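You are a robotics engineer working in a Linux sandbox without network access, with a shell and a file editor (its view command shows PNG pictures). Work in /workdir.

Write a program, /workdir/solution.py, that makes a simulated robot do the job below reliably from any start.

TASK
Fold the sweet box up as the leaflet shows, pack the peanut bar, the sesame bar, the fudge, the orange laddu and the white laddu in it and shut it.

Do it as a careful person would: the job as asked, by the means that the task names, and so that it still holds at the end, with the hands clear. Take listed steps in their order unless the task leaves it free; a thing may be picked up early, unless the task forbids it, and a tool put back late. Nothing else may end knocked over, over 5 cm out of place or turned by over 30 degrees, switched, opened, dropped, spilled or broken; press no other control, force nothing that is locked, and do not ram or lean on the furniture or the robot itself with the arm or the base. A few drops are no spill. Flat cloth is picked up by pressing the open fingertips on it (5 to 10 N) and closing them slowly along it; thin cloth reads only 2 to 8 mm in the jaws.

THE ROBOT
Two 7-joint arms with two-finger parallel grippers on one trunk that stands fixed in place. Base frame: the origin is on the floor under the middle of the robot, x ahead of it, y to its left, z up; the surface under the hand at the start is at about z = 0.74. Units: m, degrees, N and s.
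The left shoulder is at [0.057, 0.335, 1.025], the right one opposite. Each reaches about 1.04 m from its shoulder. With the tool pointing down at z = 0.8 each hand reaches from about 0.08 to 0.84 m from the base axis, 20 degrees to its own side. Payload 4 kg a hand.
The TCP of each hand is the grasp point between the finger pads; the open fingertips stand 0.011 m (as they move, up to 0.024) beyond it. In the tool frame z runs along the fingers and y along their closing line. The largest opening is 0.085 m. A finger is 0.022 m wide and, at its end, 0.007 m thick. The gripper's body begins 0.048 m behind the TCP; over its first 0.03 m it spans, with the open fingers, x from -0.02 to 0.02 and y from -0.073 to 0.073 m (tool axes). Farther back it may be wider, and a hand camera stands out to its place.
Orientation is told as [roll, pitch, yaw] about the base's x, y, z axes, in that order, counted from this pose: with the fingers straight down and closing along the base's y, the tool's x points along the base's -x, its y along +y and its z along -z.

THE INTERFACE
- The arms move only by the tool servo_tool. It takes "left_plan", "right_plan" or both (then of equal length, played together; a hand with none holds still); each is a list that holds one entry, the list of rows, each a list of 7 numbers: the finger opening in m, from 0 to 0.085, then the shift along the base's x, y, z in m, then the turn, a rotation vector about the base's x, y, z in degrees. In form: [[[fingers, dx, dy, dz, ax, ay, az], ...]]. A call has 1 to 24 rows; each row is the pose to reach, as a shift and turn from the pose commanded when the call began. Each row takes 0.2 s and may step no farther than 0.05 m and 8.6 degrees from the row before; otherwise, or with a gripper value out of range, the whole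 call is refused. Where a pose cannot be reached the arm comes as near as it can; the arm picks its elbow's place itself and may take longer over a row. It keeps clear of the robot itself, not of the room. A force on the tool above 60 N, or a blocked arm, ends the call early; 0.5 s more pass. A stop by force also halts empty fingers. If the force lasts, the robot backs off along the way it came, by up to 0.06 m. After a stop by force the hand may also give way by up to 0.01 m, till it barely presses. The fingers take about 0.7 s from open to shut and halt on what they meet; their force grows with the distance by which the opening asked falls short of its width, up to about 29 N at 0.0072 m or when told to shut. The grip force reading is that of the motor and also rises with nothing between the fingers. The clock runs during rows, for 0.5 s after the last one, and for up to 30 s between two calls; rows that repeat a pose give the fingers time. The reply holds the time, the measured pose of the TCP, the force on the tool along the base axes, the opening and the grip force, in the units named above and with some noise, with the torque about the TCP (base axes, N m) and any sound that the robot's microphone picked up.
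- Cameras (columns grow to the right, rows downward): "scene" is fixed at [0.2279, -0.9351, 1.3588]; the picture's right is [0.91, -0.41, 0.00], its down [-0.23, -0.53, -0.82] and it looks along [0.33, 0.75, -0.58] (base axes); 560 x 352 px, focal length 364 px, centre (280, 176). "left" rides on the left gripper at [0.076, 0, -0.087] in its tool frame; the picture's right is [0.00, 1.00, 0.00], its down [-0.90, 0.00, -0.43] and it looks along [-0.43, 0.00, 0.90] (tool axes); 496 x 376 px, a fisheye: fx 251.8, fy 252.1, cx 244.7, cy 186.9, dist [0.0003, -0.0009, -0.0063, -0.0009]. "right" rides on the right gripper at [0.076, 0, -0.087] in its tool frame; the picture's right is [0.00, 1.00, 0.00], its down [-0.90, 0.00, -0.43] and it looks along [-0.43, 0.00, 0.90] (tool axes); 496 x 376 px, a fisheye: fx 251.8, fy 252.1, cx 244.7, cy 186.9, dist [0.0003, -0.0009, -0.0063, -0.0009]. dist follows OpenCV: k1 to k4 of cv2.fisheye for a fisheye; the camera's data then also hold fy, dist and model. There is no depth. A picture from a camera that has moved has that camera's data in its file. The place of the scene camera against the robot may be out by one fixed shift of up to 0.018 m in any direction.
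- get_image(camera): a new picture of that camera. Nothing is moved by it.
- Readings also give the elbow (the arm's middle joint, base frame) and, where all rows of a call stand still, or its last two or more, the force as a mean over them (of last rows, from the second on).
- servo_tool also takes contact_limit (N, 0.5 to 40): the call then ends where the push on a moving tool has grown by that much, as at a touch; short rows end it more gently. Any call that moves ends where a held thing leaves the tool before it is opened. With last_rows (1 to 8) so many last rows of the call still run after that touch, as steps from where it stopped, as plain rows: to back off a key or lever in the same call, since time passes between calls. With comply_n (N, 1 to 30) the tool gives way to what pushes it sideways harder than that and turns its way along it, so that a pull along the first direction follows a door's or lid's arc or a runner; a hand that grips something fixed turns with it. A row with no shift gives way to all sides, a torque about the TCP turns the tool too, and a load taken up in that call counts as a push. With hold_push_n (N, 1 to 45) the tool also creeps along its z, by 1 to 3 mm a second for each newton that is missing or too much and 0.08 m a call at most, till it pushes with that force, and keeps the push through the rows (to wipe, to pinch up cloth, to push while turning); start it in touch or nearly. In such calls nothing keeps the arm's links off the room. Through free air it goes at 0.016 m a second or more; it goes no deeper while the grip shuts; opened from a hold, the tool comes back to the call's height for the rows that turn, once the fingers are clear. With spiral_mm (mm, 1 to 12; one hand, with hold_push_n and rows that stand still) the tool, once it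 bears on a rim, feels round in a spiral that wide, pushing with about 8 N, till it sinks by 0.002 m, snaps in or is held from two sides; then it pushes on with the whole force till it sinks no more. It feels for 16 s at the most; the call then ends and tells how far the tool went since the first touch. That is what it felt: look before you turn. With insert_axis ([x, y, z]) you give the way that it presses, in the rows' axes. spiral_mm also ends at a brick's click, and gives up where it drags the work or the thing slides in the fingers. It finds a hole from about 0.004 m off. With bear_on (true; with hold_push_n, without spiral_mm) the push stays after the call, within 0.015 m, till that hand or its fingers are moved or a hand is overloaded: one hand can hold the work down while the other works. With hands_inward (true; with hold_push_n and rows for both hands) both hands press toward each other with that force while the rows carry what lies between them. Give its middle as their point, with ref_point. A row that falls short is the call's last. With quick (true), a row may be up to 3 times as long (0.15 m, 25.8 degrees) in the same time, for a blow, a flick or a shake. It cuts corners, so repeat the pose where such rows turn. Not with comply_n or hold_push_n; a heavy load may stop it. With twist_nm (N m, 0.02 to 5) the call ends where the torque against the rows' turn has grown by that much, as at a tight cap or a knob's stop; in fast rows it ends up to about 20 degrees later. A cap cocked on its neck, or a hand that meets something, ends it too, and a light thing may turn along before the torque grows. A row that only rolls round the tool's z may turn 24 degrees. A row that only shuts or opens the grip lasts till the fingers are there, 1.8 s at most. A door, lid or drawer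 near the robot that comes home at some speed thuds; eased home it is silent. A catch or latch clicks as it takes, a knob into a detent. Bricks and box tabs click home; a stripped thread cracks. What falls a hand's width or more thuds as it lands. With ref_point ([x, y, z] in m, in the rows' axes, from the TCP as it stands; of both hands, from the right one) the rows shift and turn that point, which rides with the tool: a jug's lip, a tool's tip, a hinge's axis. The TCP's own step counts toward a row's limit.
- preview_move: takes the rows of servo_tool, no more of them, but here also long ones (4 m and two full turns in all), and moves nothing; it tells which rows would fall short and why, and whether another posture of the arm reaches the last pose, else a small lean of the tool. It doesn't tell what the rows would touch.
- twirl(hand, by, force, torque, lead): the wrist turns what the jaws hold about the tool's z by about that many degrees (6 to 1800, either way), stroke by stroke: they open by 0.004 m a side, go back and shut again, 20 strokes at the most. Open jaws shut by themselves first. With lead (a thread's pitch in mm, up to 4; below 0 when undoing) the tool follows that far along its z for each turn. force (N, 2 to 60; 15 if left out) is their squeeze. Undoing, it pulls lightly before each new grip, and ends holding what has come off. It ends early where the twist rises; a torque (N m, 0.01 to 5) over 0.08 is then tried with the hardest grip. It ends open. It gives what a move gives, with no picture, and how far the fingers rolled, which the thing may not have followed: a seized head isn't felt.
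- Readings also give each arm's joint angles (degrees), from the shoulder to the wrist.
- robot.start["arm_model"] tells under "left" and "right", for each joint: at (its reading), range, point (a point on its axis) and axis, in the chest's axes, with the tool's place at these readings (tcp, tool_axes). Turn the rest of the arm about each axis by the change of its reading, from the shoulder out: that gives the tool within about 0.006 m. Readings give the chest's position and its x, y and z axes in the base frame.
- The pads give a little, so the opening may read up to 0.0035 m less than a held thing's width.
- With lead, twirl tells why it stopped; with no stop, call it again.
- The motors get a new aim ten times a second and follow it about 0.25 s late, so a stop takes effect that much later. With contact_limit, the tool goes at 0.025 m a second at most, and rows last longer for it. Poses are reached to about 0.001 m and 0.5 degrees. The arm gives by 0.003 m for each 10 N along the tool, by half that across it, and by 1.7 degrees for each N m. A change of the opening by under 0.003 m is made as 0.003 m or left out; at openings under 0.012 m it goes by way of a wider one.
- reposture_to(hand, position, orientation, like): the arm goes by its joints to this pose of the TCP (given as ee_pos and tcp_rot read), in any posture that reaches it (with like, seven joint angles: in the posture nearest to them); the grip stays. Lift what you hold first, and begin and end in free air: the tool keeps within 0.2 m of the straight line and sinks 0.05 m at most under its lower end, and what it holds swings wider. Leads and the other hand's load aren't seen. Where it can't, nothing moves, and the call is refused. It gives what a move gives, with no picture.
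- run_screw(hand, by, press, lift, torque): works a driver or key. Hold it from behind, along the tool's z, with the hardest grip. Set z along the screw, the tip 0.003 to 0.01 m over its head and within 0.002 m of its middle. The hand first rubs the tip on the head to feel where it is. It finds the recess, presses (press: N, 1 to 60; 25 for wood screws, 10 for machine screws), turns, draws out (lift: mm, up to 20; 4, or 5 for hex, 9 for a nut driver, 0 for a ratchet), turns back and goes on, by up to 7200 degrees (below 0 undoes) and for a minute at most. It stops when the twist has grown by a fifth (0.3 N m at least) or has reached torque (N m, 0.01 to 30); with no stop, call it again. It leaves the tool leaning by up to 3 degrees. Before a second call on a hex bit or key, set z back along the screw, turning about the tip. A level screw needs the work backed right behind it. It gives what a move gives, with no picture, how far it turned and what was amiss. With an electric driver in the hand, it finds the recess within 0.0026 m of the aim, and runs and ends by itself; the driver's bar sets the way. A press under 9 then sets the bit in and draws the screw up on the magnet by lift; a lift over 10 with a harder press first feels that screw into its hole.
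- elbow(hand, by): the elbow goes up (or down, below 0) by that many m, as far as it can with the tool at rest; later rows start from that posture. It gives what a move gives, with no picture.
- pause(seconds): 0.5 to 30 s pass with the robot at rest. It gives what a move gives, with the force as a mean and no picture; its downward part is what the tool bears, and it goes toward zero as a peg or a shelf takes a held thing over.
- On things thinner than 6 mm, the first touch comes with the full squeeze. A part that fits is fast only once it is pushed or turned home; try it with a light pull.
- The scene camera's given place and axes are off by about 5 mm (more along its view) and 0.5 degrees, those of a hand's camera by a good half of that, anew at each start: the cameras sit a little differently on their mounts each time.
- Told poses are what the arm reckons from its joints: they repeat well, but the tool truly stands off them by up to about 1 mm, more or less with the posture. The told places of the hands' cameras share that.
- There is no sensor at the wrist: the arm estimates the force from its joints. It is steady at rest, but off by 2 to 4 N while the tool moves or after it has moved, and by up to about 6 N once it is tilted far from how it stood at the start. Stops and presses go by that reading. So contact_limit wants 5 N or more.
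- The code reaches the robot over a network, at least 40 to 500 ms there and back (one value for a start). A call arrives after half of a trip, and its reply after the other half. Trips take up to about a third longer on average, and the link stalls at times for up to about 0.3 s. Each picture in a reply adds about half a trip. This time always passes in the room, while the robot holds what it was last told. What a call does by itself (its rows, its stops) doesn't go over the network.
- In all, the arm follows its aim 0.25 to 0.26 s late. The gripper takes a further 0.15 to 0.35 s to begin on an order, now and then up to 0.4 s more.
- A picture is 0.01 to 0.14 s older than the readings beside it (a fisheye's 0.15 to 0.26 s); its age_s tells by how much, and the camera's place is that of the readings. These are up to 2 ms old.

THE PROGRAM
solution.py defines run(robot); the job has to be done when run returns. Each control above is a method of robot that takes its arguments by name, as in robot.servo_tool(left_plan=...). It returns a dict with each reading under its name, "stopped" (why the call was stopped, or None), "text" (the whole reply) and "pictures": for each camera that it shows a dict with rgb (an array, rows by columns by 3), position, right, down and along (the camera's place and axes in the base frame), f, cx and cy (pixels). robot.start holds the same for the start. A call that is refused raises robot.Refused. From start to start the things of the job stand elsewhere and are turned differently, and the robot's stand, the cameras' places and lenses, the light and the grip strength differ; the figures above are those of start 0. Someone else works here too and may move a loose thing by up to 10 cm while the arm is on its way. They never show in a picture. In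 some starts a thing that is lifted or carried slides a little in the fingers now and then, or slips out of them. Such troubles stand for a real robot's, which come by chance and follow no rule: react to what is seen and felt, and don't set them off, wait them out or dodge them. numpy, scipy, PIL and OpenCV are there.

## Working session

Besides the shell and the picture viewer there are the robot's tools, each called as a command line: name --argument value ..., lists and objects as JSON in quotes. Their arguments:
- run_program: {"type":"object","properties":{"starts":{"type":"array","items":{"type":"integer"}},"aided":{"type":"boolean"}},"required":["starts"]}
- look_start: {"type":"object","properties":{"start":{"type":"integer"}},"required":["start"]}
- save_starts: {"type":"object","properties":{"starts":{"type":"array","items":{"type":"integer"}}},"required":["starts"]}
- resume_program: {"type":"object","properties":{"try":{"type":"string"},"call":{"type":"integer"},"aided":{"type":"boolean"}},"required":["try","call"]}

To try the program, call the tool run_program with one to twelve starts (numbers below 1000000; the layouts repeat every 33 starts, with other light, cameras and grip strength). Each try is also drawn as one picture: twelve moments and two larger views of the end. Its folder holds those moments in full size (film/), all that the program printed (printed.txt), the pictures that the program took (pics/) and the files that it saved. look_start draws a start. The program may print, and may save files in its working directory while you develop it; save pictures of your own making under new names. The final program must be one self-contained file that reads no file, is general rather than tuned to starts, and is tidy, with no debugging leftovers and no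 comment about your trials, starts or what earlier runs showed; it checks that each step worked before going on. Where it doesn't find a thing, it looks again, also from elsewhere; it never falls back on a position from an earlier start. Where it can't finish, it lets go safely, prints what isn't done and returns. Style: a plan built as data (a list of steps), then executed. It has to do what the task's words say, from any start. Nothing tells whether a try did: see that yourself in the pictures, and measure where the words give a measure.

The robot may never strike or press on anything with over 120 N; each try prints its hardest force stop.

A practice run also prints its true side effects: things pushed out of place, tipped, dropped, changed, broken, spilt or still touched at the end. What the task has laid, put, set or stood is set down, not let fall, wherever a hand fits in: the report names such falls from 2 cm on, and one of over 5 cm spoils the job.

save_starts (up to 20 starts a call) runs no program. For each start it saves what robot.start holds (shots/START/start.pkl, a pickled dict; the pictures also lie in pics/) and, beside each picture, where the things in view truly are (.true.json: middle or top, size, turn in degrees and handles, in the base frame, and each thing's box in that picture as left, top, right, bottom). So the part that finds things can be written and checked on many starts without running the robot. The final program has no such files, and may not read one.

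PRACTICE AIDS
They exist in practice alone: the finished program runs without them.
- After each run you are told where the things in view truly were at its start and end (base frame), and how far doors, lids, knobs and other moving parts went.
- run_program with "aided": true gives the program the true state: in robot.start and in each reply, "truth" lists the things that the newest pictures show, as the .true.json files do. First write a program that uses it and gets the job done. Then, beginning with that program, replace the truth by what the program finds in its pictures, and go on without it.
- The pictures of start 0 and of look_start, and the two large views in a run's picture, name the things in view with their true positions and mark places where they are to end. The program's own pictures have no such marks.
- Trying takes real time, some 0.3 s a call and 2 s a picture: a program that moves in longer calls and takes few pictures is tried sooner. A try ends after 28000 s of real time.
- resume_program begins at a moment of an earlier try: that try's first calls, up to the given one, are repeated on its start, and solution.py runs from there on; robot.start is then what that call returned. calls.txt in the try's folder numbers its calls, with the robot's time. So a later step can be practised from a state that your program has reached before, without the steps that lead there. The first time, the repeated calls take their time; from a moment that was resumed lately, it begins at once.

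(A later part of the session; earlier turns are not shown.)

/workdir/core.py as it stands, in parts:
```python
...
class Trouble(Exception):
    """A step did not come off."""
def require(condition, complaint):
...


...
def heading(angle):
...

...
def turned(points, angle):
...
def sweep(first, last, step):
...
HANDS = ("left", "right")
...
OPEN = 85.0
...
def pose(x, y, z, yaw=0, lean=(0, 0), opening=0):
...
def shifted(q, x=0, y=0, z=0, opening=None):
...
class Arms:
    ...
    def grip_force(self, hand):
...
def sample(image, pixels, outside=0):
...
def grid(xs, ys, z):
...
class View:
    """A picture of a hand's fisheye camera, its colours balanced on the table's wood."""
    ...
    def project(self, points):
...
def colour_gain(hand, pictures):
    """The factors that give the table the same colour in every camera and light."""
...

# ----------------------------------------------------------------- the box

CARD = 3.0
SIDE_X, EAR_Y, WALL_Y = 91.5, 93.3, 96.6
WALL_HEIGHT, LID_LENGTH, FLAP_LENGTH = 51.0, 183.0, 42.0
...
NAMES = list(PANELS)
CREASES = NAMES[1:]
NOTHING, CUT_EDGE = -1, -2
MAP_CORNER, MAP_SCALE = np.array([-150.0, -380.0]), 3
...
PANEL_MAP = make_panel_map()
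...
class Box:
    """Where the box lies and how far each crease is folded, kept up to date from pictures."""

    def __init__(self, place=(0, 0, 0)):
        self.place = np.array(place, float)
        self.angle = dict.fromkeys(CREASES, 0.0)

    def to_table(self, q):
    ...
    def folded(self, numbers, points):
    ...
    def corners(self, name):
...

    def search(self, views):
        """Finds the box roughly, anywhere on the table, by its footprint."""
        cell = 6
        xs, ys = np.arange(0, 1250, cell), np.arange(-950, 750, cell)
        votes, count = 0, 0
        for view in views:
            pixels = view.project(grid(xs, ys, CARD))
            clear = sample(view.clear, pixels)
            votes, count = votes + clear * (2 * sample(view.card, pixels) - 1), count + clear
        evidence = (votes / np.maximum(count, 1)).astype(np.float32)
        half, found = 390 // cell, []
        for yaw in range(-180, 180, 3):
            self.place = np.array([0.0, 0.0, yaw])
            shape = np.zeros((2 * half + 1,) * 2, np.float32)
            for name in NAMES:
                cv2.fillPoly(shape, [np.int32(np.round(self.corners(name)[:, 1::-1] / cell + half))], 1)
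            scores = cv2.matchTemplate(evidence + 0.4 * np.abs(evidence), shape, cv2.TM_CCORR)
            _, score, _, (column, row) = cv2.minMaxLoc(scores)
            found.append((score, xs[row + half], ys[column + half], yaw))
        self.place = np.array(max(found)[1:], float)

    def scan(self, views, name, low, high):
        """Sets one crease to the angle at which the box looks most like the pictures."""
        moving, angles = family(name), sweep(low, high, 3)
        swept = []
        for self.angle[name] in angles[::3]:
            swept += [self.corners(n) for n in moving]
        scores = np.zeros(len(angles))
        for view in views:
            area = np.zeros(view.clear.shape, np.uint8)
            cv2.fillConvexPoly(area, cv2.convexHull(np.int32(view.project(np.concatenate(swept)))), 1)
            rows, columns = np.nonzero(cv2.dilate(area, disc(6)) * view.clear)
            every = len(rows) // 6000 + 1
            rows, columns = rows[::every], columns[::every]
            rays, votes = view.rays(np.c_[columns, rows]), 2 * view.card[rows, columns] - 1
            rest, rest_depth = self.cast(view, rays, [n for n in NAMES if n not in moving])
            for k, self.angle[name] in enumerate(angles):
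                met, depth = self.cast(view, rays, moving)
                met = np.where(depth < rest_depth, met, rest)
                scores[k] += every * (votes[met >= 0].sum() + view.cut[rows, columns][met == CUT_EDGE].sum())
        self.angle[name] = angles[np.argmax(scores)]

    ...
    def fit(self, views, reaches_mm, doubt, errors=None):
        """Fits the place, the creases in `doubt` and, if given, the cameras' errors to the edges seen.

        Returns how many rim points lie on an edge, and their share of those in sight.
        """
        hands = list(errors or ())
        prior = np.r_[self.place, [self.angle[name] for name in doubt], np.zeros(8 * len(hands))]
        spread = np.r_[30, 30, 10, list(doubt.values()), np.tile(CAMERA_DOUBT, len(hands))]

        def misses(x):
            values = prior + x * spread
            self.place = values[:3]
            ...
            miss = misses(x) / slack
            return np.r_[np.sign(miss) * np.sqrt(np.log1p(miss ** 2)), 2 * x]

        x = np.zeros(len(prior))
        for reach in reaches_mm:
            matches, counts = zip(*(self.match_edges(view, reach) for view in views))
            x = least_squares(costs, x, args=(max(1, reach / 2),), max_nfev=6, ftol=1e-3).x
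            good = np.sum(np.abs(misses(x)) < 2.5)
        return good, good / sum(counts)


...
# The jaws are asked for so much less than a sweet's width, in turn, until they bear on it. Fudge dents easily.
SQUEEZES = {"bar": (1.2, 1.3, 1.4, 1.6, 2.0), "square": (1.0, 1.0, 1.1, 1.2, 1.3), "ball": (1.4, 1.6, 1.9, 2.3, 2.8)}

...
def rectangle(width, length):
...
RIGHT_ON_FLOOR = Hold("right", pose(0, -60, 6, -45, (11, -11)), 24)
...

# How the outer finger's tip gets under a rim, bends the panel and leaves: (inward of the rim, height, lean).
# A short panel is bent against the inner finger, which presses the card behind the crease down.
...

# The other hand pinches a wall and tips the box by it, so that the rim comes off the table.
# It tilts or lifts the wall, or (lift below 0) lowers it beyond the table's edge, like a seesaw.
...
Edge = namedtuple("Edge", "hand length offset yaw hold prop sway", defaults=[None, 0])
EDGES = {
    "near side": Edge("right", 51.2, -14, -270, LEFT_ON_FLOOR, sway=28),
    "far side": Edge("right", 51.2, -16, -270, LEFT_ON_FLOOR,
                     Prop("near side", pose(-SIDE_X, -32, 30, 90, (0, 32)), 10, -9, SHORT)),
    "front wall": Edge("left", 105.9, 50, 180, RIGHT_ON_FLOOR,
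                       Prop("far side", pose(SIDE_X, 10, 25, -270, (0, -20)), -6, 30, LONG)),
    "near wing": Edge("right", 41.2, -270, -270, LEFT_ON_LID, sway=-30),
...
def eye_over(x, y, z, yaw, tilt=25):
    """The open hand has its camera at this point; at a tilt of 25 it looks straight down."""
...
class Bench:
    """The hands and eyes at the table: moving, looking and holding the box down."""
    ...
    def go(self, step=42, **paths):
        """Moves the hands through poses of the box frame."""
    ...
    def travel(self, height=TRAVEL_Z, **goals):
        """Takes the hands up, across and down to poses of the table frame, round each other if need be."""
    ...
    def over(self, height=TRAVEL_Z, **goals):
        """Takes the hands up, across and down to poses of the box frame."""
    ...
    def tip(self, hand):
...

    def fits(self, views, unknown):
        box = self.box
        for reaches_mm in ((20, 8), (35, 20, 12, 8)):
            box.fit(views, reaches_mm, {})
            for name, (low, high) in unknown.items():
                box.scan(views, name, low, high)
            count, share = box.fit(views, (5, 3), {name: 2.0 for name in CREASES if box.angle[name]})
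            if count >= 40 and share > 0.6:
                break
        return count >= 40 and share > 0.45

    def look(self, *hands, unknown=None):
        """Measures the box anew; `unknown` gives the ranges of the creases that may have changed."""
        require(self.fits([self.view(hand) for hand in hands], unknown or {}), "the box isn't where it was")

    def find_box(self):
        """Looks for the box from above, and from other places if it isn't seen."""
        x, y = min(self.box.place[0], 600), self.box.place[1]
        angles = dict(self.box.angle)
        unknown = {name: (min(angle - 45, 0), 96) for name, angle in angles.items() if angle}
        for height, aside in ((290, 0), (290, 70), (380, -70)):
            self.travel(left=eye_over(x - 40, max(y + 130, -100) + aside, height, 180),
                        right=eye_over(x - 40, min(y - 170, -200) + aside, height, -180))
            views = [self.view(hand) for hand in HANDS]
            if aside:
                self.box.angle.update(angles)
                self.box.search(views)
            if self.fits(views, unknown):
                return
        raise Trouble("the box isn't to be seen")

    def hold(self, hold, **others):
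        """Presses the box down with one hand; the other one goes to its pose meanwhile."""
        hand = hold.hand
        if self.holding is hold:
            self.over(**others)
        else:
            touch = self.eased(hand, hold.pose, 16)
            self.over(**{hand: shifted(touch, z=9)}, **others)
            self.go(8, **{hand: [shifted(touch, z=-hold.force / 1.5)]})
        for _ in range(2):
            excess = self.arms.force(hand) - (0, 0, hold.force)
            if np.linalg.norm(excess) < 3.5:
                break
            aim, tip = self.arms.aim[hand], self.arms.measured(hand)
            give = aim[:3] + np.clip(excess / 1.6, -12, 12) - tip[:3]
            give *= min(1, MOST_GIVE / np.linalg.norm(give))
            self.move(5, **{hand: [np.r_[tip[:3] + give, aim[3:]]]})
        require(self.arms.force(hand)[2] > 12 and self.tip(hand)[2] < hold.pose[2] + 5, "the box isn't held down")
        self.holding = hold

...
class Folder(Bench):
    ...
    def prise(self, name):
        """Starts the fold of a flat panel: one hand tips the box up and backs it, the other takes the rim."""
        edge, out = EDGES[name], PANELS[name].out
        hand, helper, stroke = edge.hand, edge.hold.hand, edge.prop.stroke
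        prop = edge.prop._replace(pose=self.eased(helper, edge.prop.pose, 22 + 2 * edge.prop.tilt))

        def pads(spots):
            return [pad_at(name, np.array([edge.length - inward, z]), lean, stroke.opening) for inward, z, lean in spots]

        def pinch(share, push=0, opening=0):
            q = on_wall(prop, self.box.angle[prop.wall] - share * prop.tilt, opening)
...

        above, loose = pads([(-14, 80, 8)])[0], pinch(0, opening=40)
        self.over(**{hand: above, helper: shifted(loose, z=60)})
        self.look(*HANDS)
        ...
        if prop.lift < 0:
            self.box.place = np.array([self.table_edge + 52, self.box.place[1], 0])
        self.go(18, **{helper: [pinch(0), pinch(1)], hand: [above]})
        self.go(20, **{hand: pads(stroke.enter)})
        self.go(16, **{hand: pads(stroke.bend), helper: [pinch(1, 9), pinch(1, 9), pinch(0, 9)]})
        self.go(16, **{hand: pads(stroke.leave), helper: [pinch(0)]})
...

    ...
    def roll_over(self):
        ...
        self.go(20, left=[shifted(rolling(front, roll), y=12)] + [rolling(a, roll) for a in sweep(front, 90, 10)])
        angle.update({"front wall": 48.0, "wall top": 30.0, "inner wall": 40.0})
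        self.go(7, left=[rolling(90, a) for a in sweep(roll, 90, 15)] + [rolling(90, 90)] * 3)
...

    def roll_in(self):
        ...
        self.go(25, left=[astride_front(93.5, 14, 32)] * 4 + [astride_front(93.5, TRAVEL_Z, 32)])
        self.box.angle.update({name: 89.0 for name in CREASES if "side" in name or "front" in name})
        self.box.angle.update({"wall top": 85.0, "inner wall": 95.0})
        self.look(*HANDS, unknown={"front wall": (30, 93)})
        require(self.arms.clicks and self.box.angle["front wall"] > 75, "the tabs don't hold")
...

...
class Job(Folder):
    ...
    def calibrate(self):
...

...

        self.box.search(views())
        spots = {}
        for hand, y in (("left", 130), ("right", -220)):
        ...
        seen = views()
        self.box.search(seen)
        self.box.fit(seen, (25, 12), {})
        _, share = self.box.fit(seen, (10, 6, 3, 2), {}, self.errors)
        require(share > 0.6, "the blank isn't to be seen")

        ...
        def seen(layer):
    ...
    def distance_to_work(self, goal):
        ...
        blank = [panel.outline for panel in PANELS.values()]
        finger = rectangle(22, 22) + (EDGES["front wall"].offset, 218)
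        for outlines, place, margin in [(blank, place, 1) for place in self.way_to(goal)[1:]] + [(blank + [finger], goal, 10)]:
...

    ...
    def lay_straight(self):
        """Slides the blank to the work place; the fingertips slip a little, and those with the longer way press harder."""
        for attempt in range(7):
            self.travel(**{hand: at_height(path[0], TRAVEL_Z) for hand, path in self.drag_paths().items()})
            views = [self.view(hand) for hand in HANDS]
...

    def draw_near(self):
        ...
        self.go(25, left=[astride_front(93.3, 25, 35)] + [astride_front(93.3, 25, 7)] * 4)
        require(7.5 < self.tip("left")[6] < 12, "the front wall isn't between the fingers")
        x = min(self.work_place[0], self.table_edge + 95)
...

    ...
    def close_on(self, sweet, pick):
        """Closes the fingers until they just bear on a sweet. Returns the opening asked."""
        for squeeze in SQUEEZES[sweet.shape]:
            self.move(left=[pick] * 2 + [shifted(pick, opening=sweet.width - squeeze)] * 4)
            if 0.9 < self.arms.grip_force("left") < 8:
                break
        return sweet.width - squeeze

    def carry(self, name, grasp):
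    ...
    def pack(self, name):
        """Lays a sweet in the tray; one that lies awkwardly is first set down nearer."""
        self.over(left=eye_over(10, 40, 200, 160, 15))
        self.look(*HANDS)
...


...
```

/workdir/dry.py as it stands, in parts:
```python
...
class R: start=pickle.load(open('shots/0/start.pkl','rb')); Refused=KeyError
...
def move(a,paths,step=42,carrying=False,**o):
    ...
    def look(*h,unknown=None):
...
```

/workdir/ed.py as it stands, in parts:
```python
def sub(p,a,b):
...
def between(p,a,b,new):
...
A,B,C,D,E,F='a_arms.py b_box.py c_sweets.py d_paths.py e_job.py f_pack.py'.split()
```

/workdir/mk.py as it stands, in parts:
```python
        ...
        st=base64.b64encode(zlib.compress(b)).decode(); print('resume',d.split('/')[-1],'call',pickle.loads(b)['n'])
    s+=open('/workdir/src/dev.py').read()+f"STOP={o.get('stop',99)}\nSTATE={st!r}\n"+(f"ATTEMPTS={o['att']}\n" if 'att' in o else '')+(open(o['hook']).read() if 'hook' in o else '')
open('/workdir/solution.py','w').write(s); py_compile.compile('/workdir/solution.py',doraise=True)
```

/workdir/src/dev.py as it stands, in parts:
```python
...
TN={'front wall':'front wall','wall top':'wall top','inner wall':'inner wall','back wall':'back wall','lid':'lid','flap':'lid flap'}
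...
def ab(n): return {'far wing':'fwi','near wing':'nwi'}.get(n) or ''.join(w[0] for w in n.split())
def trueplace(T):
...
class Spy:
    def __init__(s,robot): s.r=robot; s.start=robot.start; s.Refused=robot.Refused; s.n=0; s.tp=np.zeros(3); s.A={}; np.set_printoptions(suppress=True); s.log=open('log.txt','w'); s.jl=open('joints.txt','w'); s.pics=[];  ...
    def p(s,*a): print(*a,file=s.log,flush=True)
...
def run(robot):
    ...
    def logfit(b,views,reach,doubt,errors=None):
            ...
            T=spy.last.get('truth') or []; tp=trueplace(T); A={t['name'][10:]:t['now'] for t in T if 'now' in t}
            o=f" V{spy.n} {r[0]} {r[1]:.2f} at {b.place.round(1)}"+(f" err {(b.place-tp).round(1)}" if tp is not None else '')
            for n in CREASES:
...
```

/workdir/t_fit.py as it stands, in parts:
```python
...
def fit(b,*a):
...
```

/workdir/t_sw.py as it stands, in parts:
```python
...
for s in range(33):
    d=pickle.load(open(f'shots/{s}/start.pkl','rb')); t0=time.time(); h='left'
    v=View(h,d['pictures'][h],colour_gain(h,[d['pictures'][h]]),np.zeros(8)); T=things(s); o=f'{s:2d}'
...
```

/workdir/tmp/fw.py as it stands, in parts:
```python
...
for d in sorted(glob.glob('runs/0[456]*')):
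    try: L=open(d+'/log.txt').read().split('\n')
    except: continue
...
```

View /workdir/tmp/m.png

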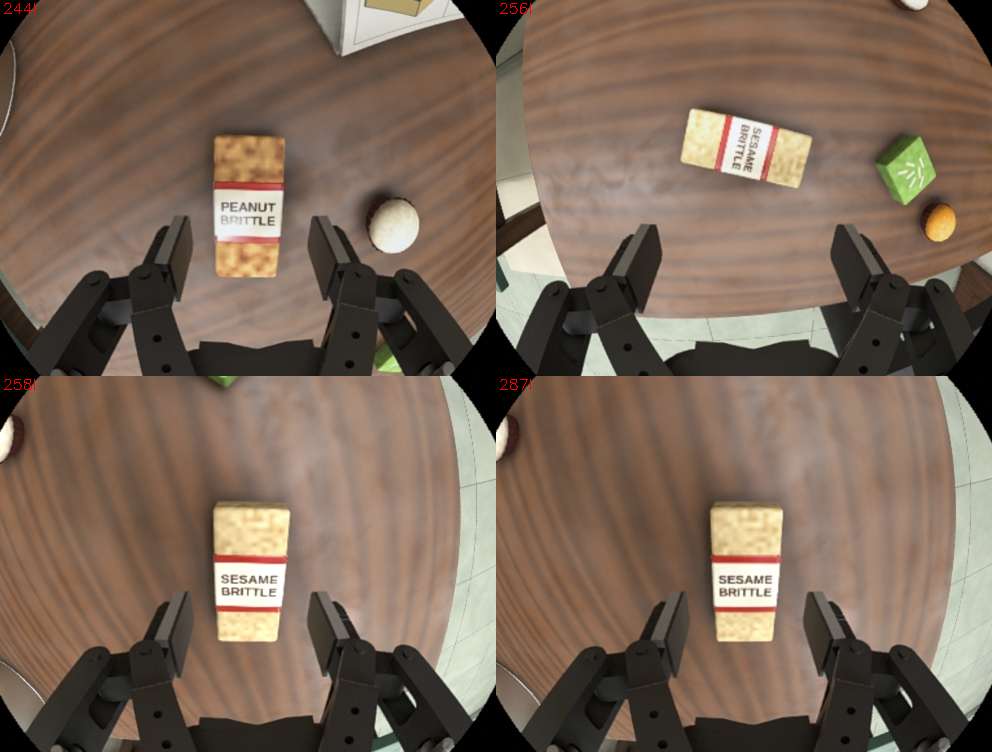

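```bash
cd /workdir
cat ed.py; python3 - <<'E'
from ed import *
between(D,"# How the outer finger's tip","# The other hand pinches",'''# How the outer finger's tip waits, gets under a rim, bends the panel and leaves: (inward of the rim, height, lean).
# A short panel is bent against the inner finger, which presses the card behind the crease down.
# A long one rides up on the shut fingers as on a ramp, so that it doesn't buckle at its other creases.
Stroke = namedtuple("Stroke", "opening wait enter bend leave")
SHORT = Stroke(OPEN, [(-14, 80, 8)], [(-10, 3, 12), (-10, 3, 12), (6, 3, 12)],
               [(16, 3, 12), (16, 3, 12), (17, 1, -1), (20, 13, -8)],
               [(4, 10, 4), (-12, 12, 10), (-12, 70, 4)])
LONG = Stroke(0, [(-20, 85, 50)], [(-18, 14, 50), (-18, 14, 50), (18, 14, 50)],
              [(18, 14, 50)] * 3 + [(31, 32, 50), (43, 47, 50), (59, 57, 50), (77, 62, 50), (87, 63, 50)],
              [(40, 45, 50), (-10, 50, 50), (-10, 95, 40)])

''')
sub(D,'''Edge("left", 105.9, 50, 180, RIGHT_ON_FLOOR,''','''Edge("left", 105.9, 72, 90, RIGHT_ON_FLOOR,''')
sub(D,'''-6, 30, LONG)''','''-6, 40, LONG)''')
sub(E,'''        above, loose = pads([(-14, 80, 8)])[0], pinch(0, opening=40)
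        self.over(**{hand: above, helper: shifted(loose, z=60)})''','''        loose = pinch(0, opening=40)
        self.over(**{hand: pads(stroke.wait)[0], helper: shifted(loose, z=60)})''')
sub(E,'''[pinch(0), pinch(1)], hand: [above]})''','''[pinch(0), pinch(1)], hand: pads(stroke.wait)})''')
sub(E,'''        self.go(16, **{hand: pads(stroke.bend),''','''        self.box.angle[name] = 20.0
        self.go(16, **{hand: pads(stroke.bend),''')
between(E,"    def fits(self","    def hold(self",'''    def look(self, *hands, unknown=None):
        """Measures the box anew; `unknown` gives the ranges of the creases that may have changed."""
        box = self.box.seen_in([self.view(hand) for hand in hands], unknown or {})
        require(box.match > 0.42, "the box isn't where it was")
        self.box = box

    def look_around(self):
        """Looks for the box where it was and all over the table. Returns whether it is found."""
        views = [self.view(hand) for hand in HANDS]
        unknown = {name: (min(angle - 45, 0), 96) for name, angle in self.box.angle.items()
                   if angle and not (self.locked and name in HELD_BY_TABS)}
        box = max((start.seen_in(views, unknown) for start in (self.box, self.box.sought_in(views, 60))),
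                  key=lambda box: box.match)
        if box.match > 0.5:
            self.box = box
        return self.box is box

    def find_box(self):
        """Looks for the box from above, and from other places if it isn't seen."""
        x, y = min(self.box.place[0], 600), self.box.place[1]
        for height, aside in ((290, 0), (290, 70), (380, -70)):
            self.travel(left=eye_over(x - 40, max(y + 130, -100) + aside, height, 180),
                        right=eye_over(x - 40, min(y - 170, -200) + aside, height, -180))
            if self.look_around():
                return
        raise Trouble("the box isn't to be seen")

''')
sub(E,'''        angle.update({"front wall": 48.0,''','''        self.box.angle.update({"front wall": 48.0,''')
sub(E,'''        self.box.angle.update({name: 89.0 for name in CREASES if "side" in name or "front" in name})
        self.box.angle.update({"wall top": 85.0, "inner wall": 95.0})
''','''        self.box.angle.update(HELD_BY_TABS)
''')
sub(B,'''NOTHING, CUT_EDGE = -1, -2''','''HELD_BY_TABS = {"near side": 89.0, "far side": 89.0, "near front ear": 89.0, "far front ear": 89.0,
                "front wall": 89.0, "wall top": 85.0, "inner wall": 95.0}
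NOTHING, CUT_EDGE = -1, -2''')
sub(B,'''    def __init__(self, place=(0, 0, 0)):
        self.place = np.array(place, float)
        self.angle = dict.fromkeys(CREASES, 0.0)
''','''    def __init__(self, place=(0, 0, 0), angle=None):
        self.place = np.array(place, float)
        self.angle = dict(angle or dict.fromkeys(CREASES, 0.0))
        self.match = 0.0
''')
between(B,"    def search(self","    def scan(self",'''    def sought_in(self, views, most_turn=180):
        """The box as it is found roughly by its footprint, anywhere on the table."""
        cell = 6
        xs, ys = np.arange(0, 1250, cell), np.arange(-950, 750, cell)
        votes, count = 0, 0
        for view in views:
            pixels = view.project(grid(xs, ys, CARD))
            clear = sample(view.clear, pixels)
            votes, count = votes + clear * (2 * sample(view.card, pixels) - 1), count + clear
        evidence = (votes / np.maximum(count, 1)).astype(np.float32)
        half, found = 390 // cell, []
        for yaw in self.place[2] + sweep(-most_turn, most_turn, 3):
            box, shape = Box((0, 0, yaw), self.angle), np.zeros((2 * half + 1,) * 2, np.float32)
            for name in NAMES:
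                cv2.fillPoly(shape, [np.int32(np.round(box.corners(name)[:, 1::-1] / cell + half))], 1)
            scores = cv2.matchTemplate(evidence + 0.4 * np.abs(evidence), shape, cv2.TM_CCORR)
            _, score, _, (column, row) = cv2.minMaxLoc(scores)
            found.append((score, xs[row + half], ys[column + half], yaw))
        return Box(max(found)[1:], self.angle)

    def seen_in(self, views, unknown):
        """The box as it is seen near this place; `unknown` gives the ranges of the creases that may have changed."""
        box = Box(self.place, self.angle)
        for reaches_mm in ((20, 8), (35, 20, 12, 8)):
            box.fit(views, reaches_mm, {})
            for name, (low, high) in unknown.items():
                box.scan(views, name, low, high)
            box.fit(views, (5, 3), {name: 2.0 for name in CREASES if box.angle[name]})
            if box.match > 0.6:
                break
        return box

''')
sub(B,"xs, ys = np.arange(0, 1250, cell), np.arange(-950, 750, cell)","xs, ys = np.arange(-60, 1250, cell), np.arange(-950, 750, cell)")
sub(B,'''        Returns how many rim points lie on an edge, and their share of those in sight.''','''        `match` then tells what share of the rim points in sight lie on an edge.''')
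sub(B,'''        return good, good / sum(counts)''','''        self.match = good / max(sum(counts), 90)''')
sub(F,'''        self.box.search(views())
''','''        self.box = Box().sought_in(views())
''')
sub(F,'''        self.box.search(seen)
''','''        self.box = Box().sought_in(seen)
''')
sub(F,'''        _, share = self.box.fit(seen, (10, 6, 3, 2), {}, self.errors)
        require(share > 0.6,''','''        self.box.fit(seen, (10, 6, 3, 2), {}, self.errors)
        require(self.box.match > 0.6,''')
sub(F,'''        for attempt in range(7):
''','''        for _ in range(7):
''')
sub(F,'''            views = [self.view(hand) for hand in HANDS]
            if attempt:
                self.box.search(views)
            require(self.fits(views, {}), "the blank isn't where it was")
''','''            require(self.look_around(), "the blank isn't where it was")
''')
sub(F,'''finger = rectangle(22, 22) + (EDGES["front wall"].offset, 218)''','''finger = rectangle(14, 34) + (EDGES["front wall"].offset, 220)''')
sub(F,'''        require(7.5 < self.tip("left")[6] < 12, "the front wall isn't between the fingers")''','''        tip = self.tip("left")
        require(7.5 < tip[6] < 12 and tip[2] < 32, "the front wall isn't between the fingers")''')
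sub(F,'''        for squeeze in SQUEEZES[sweet.shape]:
            self.move(left=[pick] * 2 + [shifted(pick, opening=sweet.width - squeeze)] * 4)
            if 0.9 < self.arms.grip_force("left") < 8:
                break
        return sweet.width - squeeze
''','''        for squeeze in SQUEEZES[sweet.shape]:
            self.move(left=[pick] * 2 + [shifted(pick, opening=sweet.width - squeeze)] * 4)
            if 0.9 < self.arms.grip_force("left") < 8:
                return sweet.width - squeeze
        raise Trouble("nothing is between the fingers")
''')
between(C,"SQUEEZES = ","Grasp = ",'''SQUEEZES = {"bar": (1.0, 1.1, 1.2, 1.3, 1.5, 1.9, 2.3, 2.7, 3.1, 3.5, 4.0),
            "square": (1.0, 1.0, 1.1, 1.2, 1.3, 1.5, 1.8, 2.2, 2.6, 3.0, 3.5),
            "ball": (1.4, 1.6, 1.9, 2.3, 2.8, 3.3, 3.8, 4.4, 5.0)}

''')
sub(F,'''        self.over(left=eye_over(10, 40, 200, 160, 15))''','''        self.over(left=eye_over(10, 40, 200, 160, 15), right=pose(0, -277, 230, -180, opening=45))''')
sub('/workdir/src/dev.py','''o=f" V{spy.n} {r[0]} {r[1]:.2f} at''','''o=f" V{spy.n} {b.match:.2f} at''')
E
./mk.py && python3 dry.py; cat t_fit.py | head -30
```

```text
def sub(p,a,b):
    p='/workdir/src/'+p; s=open(p).read(); assert s.count(a)==1,(p,a,s.count(a)); open(p,'w').write(s.replace(a,b))
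def between(p,a,b,new):
    p='/workdir/src/'+p; s=open(p).read(); i=s.index(a); j=s.index(b,i) if b else len(s); open(p,'w').write(s[:i]+new+s[j:])
A,B,C,D,E,F='a_arms.py b_box.py c_sweets.py d_paths.py e_job.py f_pack.py'.split()
time [321.10000000000014]
4  hold:7 Lcone=11
4  fold_up:12 Rcone=1
4  fold_up:13 Rcone=2
5  prise:20 Lcone=11
5  prise:23 Lcone=11
9  roll_over:9 gap=4
9  roll_in:8 gap=5
9  roll_in:16 gap=7
9  roll_in:19 gap=9 Rcone=11
9  roll_in:20 gap=7
13  fold_up:12 Rcone=7
13  fold_up:13 Rcone=8
22  shut_lid:28 gap=-4
22  shut_lid:30 gap=2
# t_fit.py run n unknown-dict : rerun Bench.fits on the picture pair ending at call n
import sys,glob,pickle,numpy as np
from core import *
src=open('src/dev.py').read(); exec(src[:src.index('class Spy')]); np.set_printoptions(suppress=True)
d=glob.glob('runs/'+sys.argv[1]+'*')[0]; O=pickle.load(open(d+'/out.pkl','rb')); n=int(sys.argv[2])
P=[p for p in O['pics'] if p['hand']!='scene' and n-1<=p['n']<=n]
V=[View(p['hand'],p['pic'],O['gain'][p['hand']],O['errors'][p['hand']]) for p in P]
j=Bench.__new__(Bench); j.box=Box(P[0]['place']); j.box.angle.update(P[0]['angle']); f=Box.fit
def fit(b,*a):
    r=f(b,*a); print(a[1],r,(b.place-trueplace(P[-1]['truth'])).round(1) if P[-1]['truth'] and trueplace(P[-1]['truth']) is not None else b.place.round(1),{k:round(b.angle[k]) for k in eval(sys.argv[3])}); return r
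Box.fit=fit; print(j.fits(V,eval(sys.argv[3])))
ims=[]
for v in V:
    im=cv2.resize(v.picture['rgb'][...,::-1],None,fx=1.5,fy=1.5)
    for p in v.project(j.box.folded(RIM_PANEL,np.c_[RIM_POINT,np.full(len(RIM_POINT),1.5)])): cv2.circle(im,tuple(np.int32(p*1.5)),1,(255,0,0),-1)
    ims.append(im)
cv2.imwrite('tmp/m.png',np.hstack(ims))Traceback (most recent call last):
  File "<stdin>", line 140, in <module>
  File "/workdir/ed.py", line 2, in sub
    p='/workdir/src/'+p; s=open(p).read(); assert s.count(a)==1,(p,a,s.count(a)); open(p,'w').write(s.replace(a,b))
                           ~~~~^^^
FileNotFoundError: [Errno 2] No such file or directory: '/workdir/src//workdir/src/dev.py'
```

```bash
cd /workdir && python3 - <<'E'
from ed import *
sub('dev.py','''o=f" V{spy.n} {r[0]} {r[1]:.2f} at''','''o=f" V{spy.n} {b.match:.2f} at''')
s=open('t_fit.py').read()
s=s.replace("print(a[1],r,","print(a[1],round(b.match,2),").replace("print(j.fits(V,eval(sys.argv[3])))","j.box=j.box.seen_in(V,eval(sys.argv[3]))")
open('t_fit.py','w').write(s)
E
./mk.py; cat > t_fb.py <<'E'
# look_around on saved find_box pictures with a stale place
import sys,glob,pickle,numpy as np,time,re
from core import *
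src=open('src/dev.py').read(); exec(src[:src.index('class Spy')]); np.set_printoptions(suppress=True)
rng=np.random.default_rng(0)
for d in sorted(sum((glob.glob('runs/'+a+'*') for a in sys.argv[1:]),[])):
    ns=[int(m) for m in re.findall(r'^  (\d+) find_box',open(d+'/log.txt').read(),re.M)][:2]
    if not ns: continue
    O=pickle.load(open(d+'/out.pkl','rb'))
    for n in ns:
        P={p['hand']:p for p in O['pics'] if p['hand']!='scene' and n<p['n']<=n+2}
        if len(P)<2: continue
        j=Bench.__new__(Bench); j.view=lambda h:View(h,P[h]['pic'],O['gain'][h],O['errors'][h]); tp=trueplace(P['right']['truth'])
        j.box=Box(tp+np.r_[85*heading(rng.uniform(0,360)),rng.uniform(-25,25)],P['left']['angle']); j.locked=P['left']['step']>9
        t=time.time(); ok=j.look_around(); A={t['name'][10:]:t['now'] for t in P['right']['truth'] if 'now' in t}
        print(d[5:],n,P['left']['step'],ok,f'{j.box.match:.2f}',(j.box.place-tp).round(1),f'{time.time()-t:.0f}s',*[f"{ab(k)}={a:.0f}/{A[TN[k]]:.0f}" for k,a in j.box.angle.items() if TN[k] in A and abs(a-A[TN[k]])>8])
E
python3 t_fb.py 058 060 062 063
```

```text
058_start2 32 1 True 0.80 [ 0.4 -0.4 -0.1] 1s
058_start25 190 14 True 0.91 [ 0.2 -0.2 -0. ] 2s
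058_start25 268 19 False 0.00 [ 32.9 -78.4  20.6] 4s wt=51/82 f=54/45
058_start28 260 18 False 0.00 [-66.6 -52.8  11.5] 3s nfe=90/-39
058_start5 282 19 False 0.00 [-81.8 -23.   21.8] 3s
058_start7 68 3 True 0.90 [-0.1  0.6 -0. ] 1s
058_start7 165 9 True 0.79 [0.2 0.2 0.1] 3s fw=66/51 wt=0/14 iw=0/44
060_start0 103 8 True 0.85 [ 0.3  1.  -0.1] 2s nfe=81/67 ffe=84/70
060_start2 58 4 True 0.82 [-0.7  0.4  0.1] 1s
060_start2 201 13 True 0.88 [-0.4  0.4  0.4] 1s
060_start25 119 9 True 0.77 [-0.3  0.5  0.1] 3s fw=67/51 wt=0/18 iw=0/42
060_start28 116 9 True 0.77 [0.3 0.4 0.1] 3s fw=65/49 wt=0/14 iw=0/45
060_start28 119 9 False 0.00 [-63.6 -56.4  -5.8] 3s fw=93/49 wt=0/14 iw=0/45 nbe=13/-38 fbe=-11/-27
060_start7 316 21 False 0.00 [85.  -1.5 24. ] 3s
062_start0 272 18 False 0.00 [-33.5 -78.1   7.5] 3s f=55/45
062_start2 40 3 True 0.80 [-0.2  0.3 -0.1] 1s
062_start2 43 3 True 0.84 [-0.2  0.2 -0.1] 1s
062_start25 104 8 True 0.84 [ 1.1  0.6 -0.2] 2s fw=43/14 wt=0/40 nfe=87/66
062_start28 103 8 True 0.80 [1.2 0.7 0.1] 3s fw=19/3 wt=0/36 nfe=87/66
062_start28 134 9 True 0.80 [1.  0.4 0.2] 3s wt=27/64 iw=42/3 nfe=84/72 ffe=87/68
063_start2 209 14 True 0.90 [0.5 0.1 0.2] 1s
063_start2 226 14 True 0.93 [ 0.7  0.3 -0. ] 1s wt=48/83
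```

```bash
cd /workdir && python3 - <<'E'
from ed import *
between(B,"    def sought_in(self","    def seen_in(self",'''    def sought_in(self, views, most_turn=180):
        """The box as it is found roughly, anywhere on the table: where most of it falls on card in the pictures."""
        cell, half = 6, 65
        xs, ys = np.arange(-60, 1250, cell), np.arange(-950, 750, cell)
        spots = np.argwhere(PANEL_MAP[::12, ::12] >= 0) * 12
        flat = np.c_[spots / MAP_SCALE + MAP_CORNER, np.zeros(len(spots))]
        points = Box(angle=self.angle).folded(PANEL_MAP[tuple(spots.T)], flat)
        levels = CARD + 16 * np.round(points[:, 2] / 16)
        evidence = {z: card_evidence(views, grid(xs, ys, z)) for z in set(levels)}
        found = []
        for yaw in self.place[2] + sweep(-most_turn, most_turn, 3):
            cells, scores = np.int32(np.round(turned(points[:, :2], yaw) / cell + half)), 0
            for z, layer in evidence.items():
                shape = np.zeros((2 * half + 1,) * 2, np.float32)
                np.add.at(shape, tuple(cells[levels == z].T), 1)
                scores += cv2.matchTemplate(layer, shape, cv2.TM_CCORR)
            _, score, _, (column, row) = cv2.minMaxLoc(scores)
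            found.append((score, xs[row + half], ys[column + half], yaw))
        return Box(max(found)[1:], self.angle)

''')
sub(B,'''

# ----------------------------------------------------------------- the box
''','''

def card_evidence(views, points):
    """How much the views speak for card at these points (above 0) or against it."""
    votes, count = 0, 0
    for view in views:
        pixels = view.project(points)
        clear = sample(view.clear, pixels)
        votes, count = votes + clear * (2 * sample(view.card, pixels) - 1), count + clear
    return (votes + 0.4 * np.abs(votes)) / np.maximum(count, 1)


# ----------------------------------------------------------------- the box
''')
E
./mk.py; python3 t_fb.py 058 060 062 | cut -c1-90; cat > t_s0.py <<'E'
import pickle,json,glob,numpy as np
from core import *
src=open('src/dev.py').read(); exec(src[:src.index('class Spy')]); np.set_printoptions(suppress=True)
o=[]
for s in range(33):
    S=pickle.load(open(f'shots/{s}/start.pkl','rb')); T=json.load(open(glob.glob(f'shots/{s}/pics/*scene*.true.json')[0])); T=T if isinstance(T,list) else T['things']
    V=[View(h,S['pictures'][h],colour_gain(h,[S['pictures'][h]]),np.zeros(8)) for h in HANDS]
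    e=Box().sought_in(V).place-trueplace(T)
    if np.abs(e).max()>6: o.append((s,e.round().tolist()))
print(o)
E
python3 t_s0.py
```

```text
058_start2 32 1 True 0.80 [ 0.4 -0.4 -0.1] 1s
058_start25 190 14 True 0.91 [ 0.2 -0.2 -0. ] 2s
058_start25 268 19 True 0.89 [ 0.6 -1.5  0.1] 4s wt=50/82
058_start28 260 18 True 0.88 [ 1.7 -0.4 -0.2] 3s nfe=90/-39
058_start5 282 19 True 0.91 [ 0.3 -0.6 -0.1] 3s
058_start7 68 3 True 0.90 [-0.1  0.6 -0. ] 0s
058_start7 165 9 True 0.79 [0.2 0.2 0.1] 3s fw=66/51 wt=0/14 iw=0/44
060_start0 103 8 True 0.85 [ 0.3  1.  -0.1] 2s nfe=81/67 ffe=84/70
060_start2 58 4 True 0.82 [-0.7  0.4  0.1] 1s
060_start2 201 13 True 0.88 [-0.4  0.4  0.4] 1s
060_start25 119 9 True 0.76 [-0.3  0.5  0.1] 3s fw=67/51 wt=0/18 iw=0/42
060_start28 116 9 True 0.78 [0.3 0.4 0.1] 3s fw=65/49 wt=0/14 iw=0/45
060_start28 119 9 True 0.64 [0.  3.1 0.1] 4s fw=89/49 wt=0/14 iw=0/45 nfe=66/79
060_start7 316 21 True 0.92 [ 0.5  0.1 -0.1] 3s
062_start0 272 18 True 0.93 [1.2 0.2 0.1] 3s
062_start2 40 3 True 0.80 [-0.2  0.3 -0.1] 0s
062_start2 43 3 True 0.84 [-0.2  0.2 -0.1] 0s
062_start25 104 8 True 0.84 [ 1.1  0.6 -0.2] 3s fw=43/14 wt=0/40 nfe=87/66
062_start28 103 8 True 0.81 [1.2 0.8 0.1] 3s fw=18/3 wt=0/36 nfe=87/66
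062_start28 134 9 True 0.80 [1.  0.4 0.2] 4s wt=30/64 iw=39/3 nfe=84/72 ffe=87/68
[(5, [-6.0, -10.0, 1.0]), (13, [2.0, -6.0, -0.0]), (28, [4.0, -7.0, 1.0])]
```

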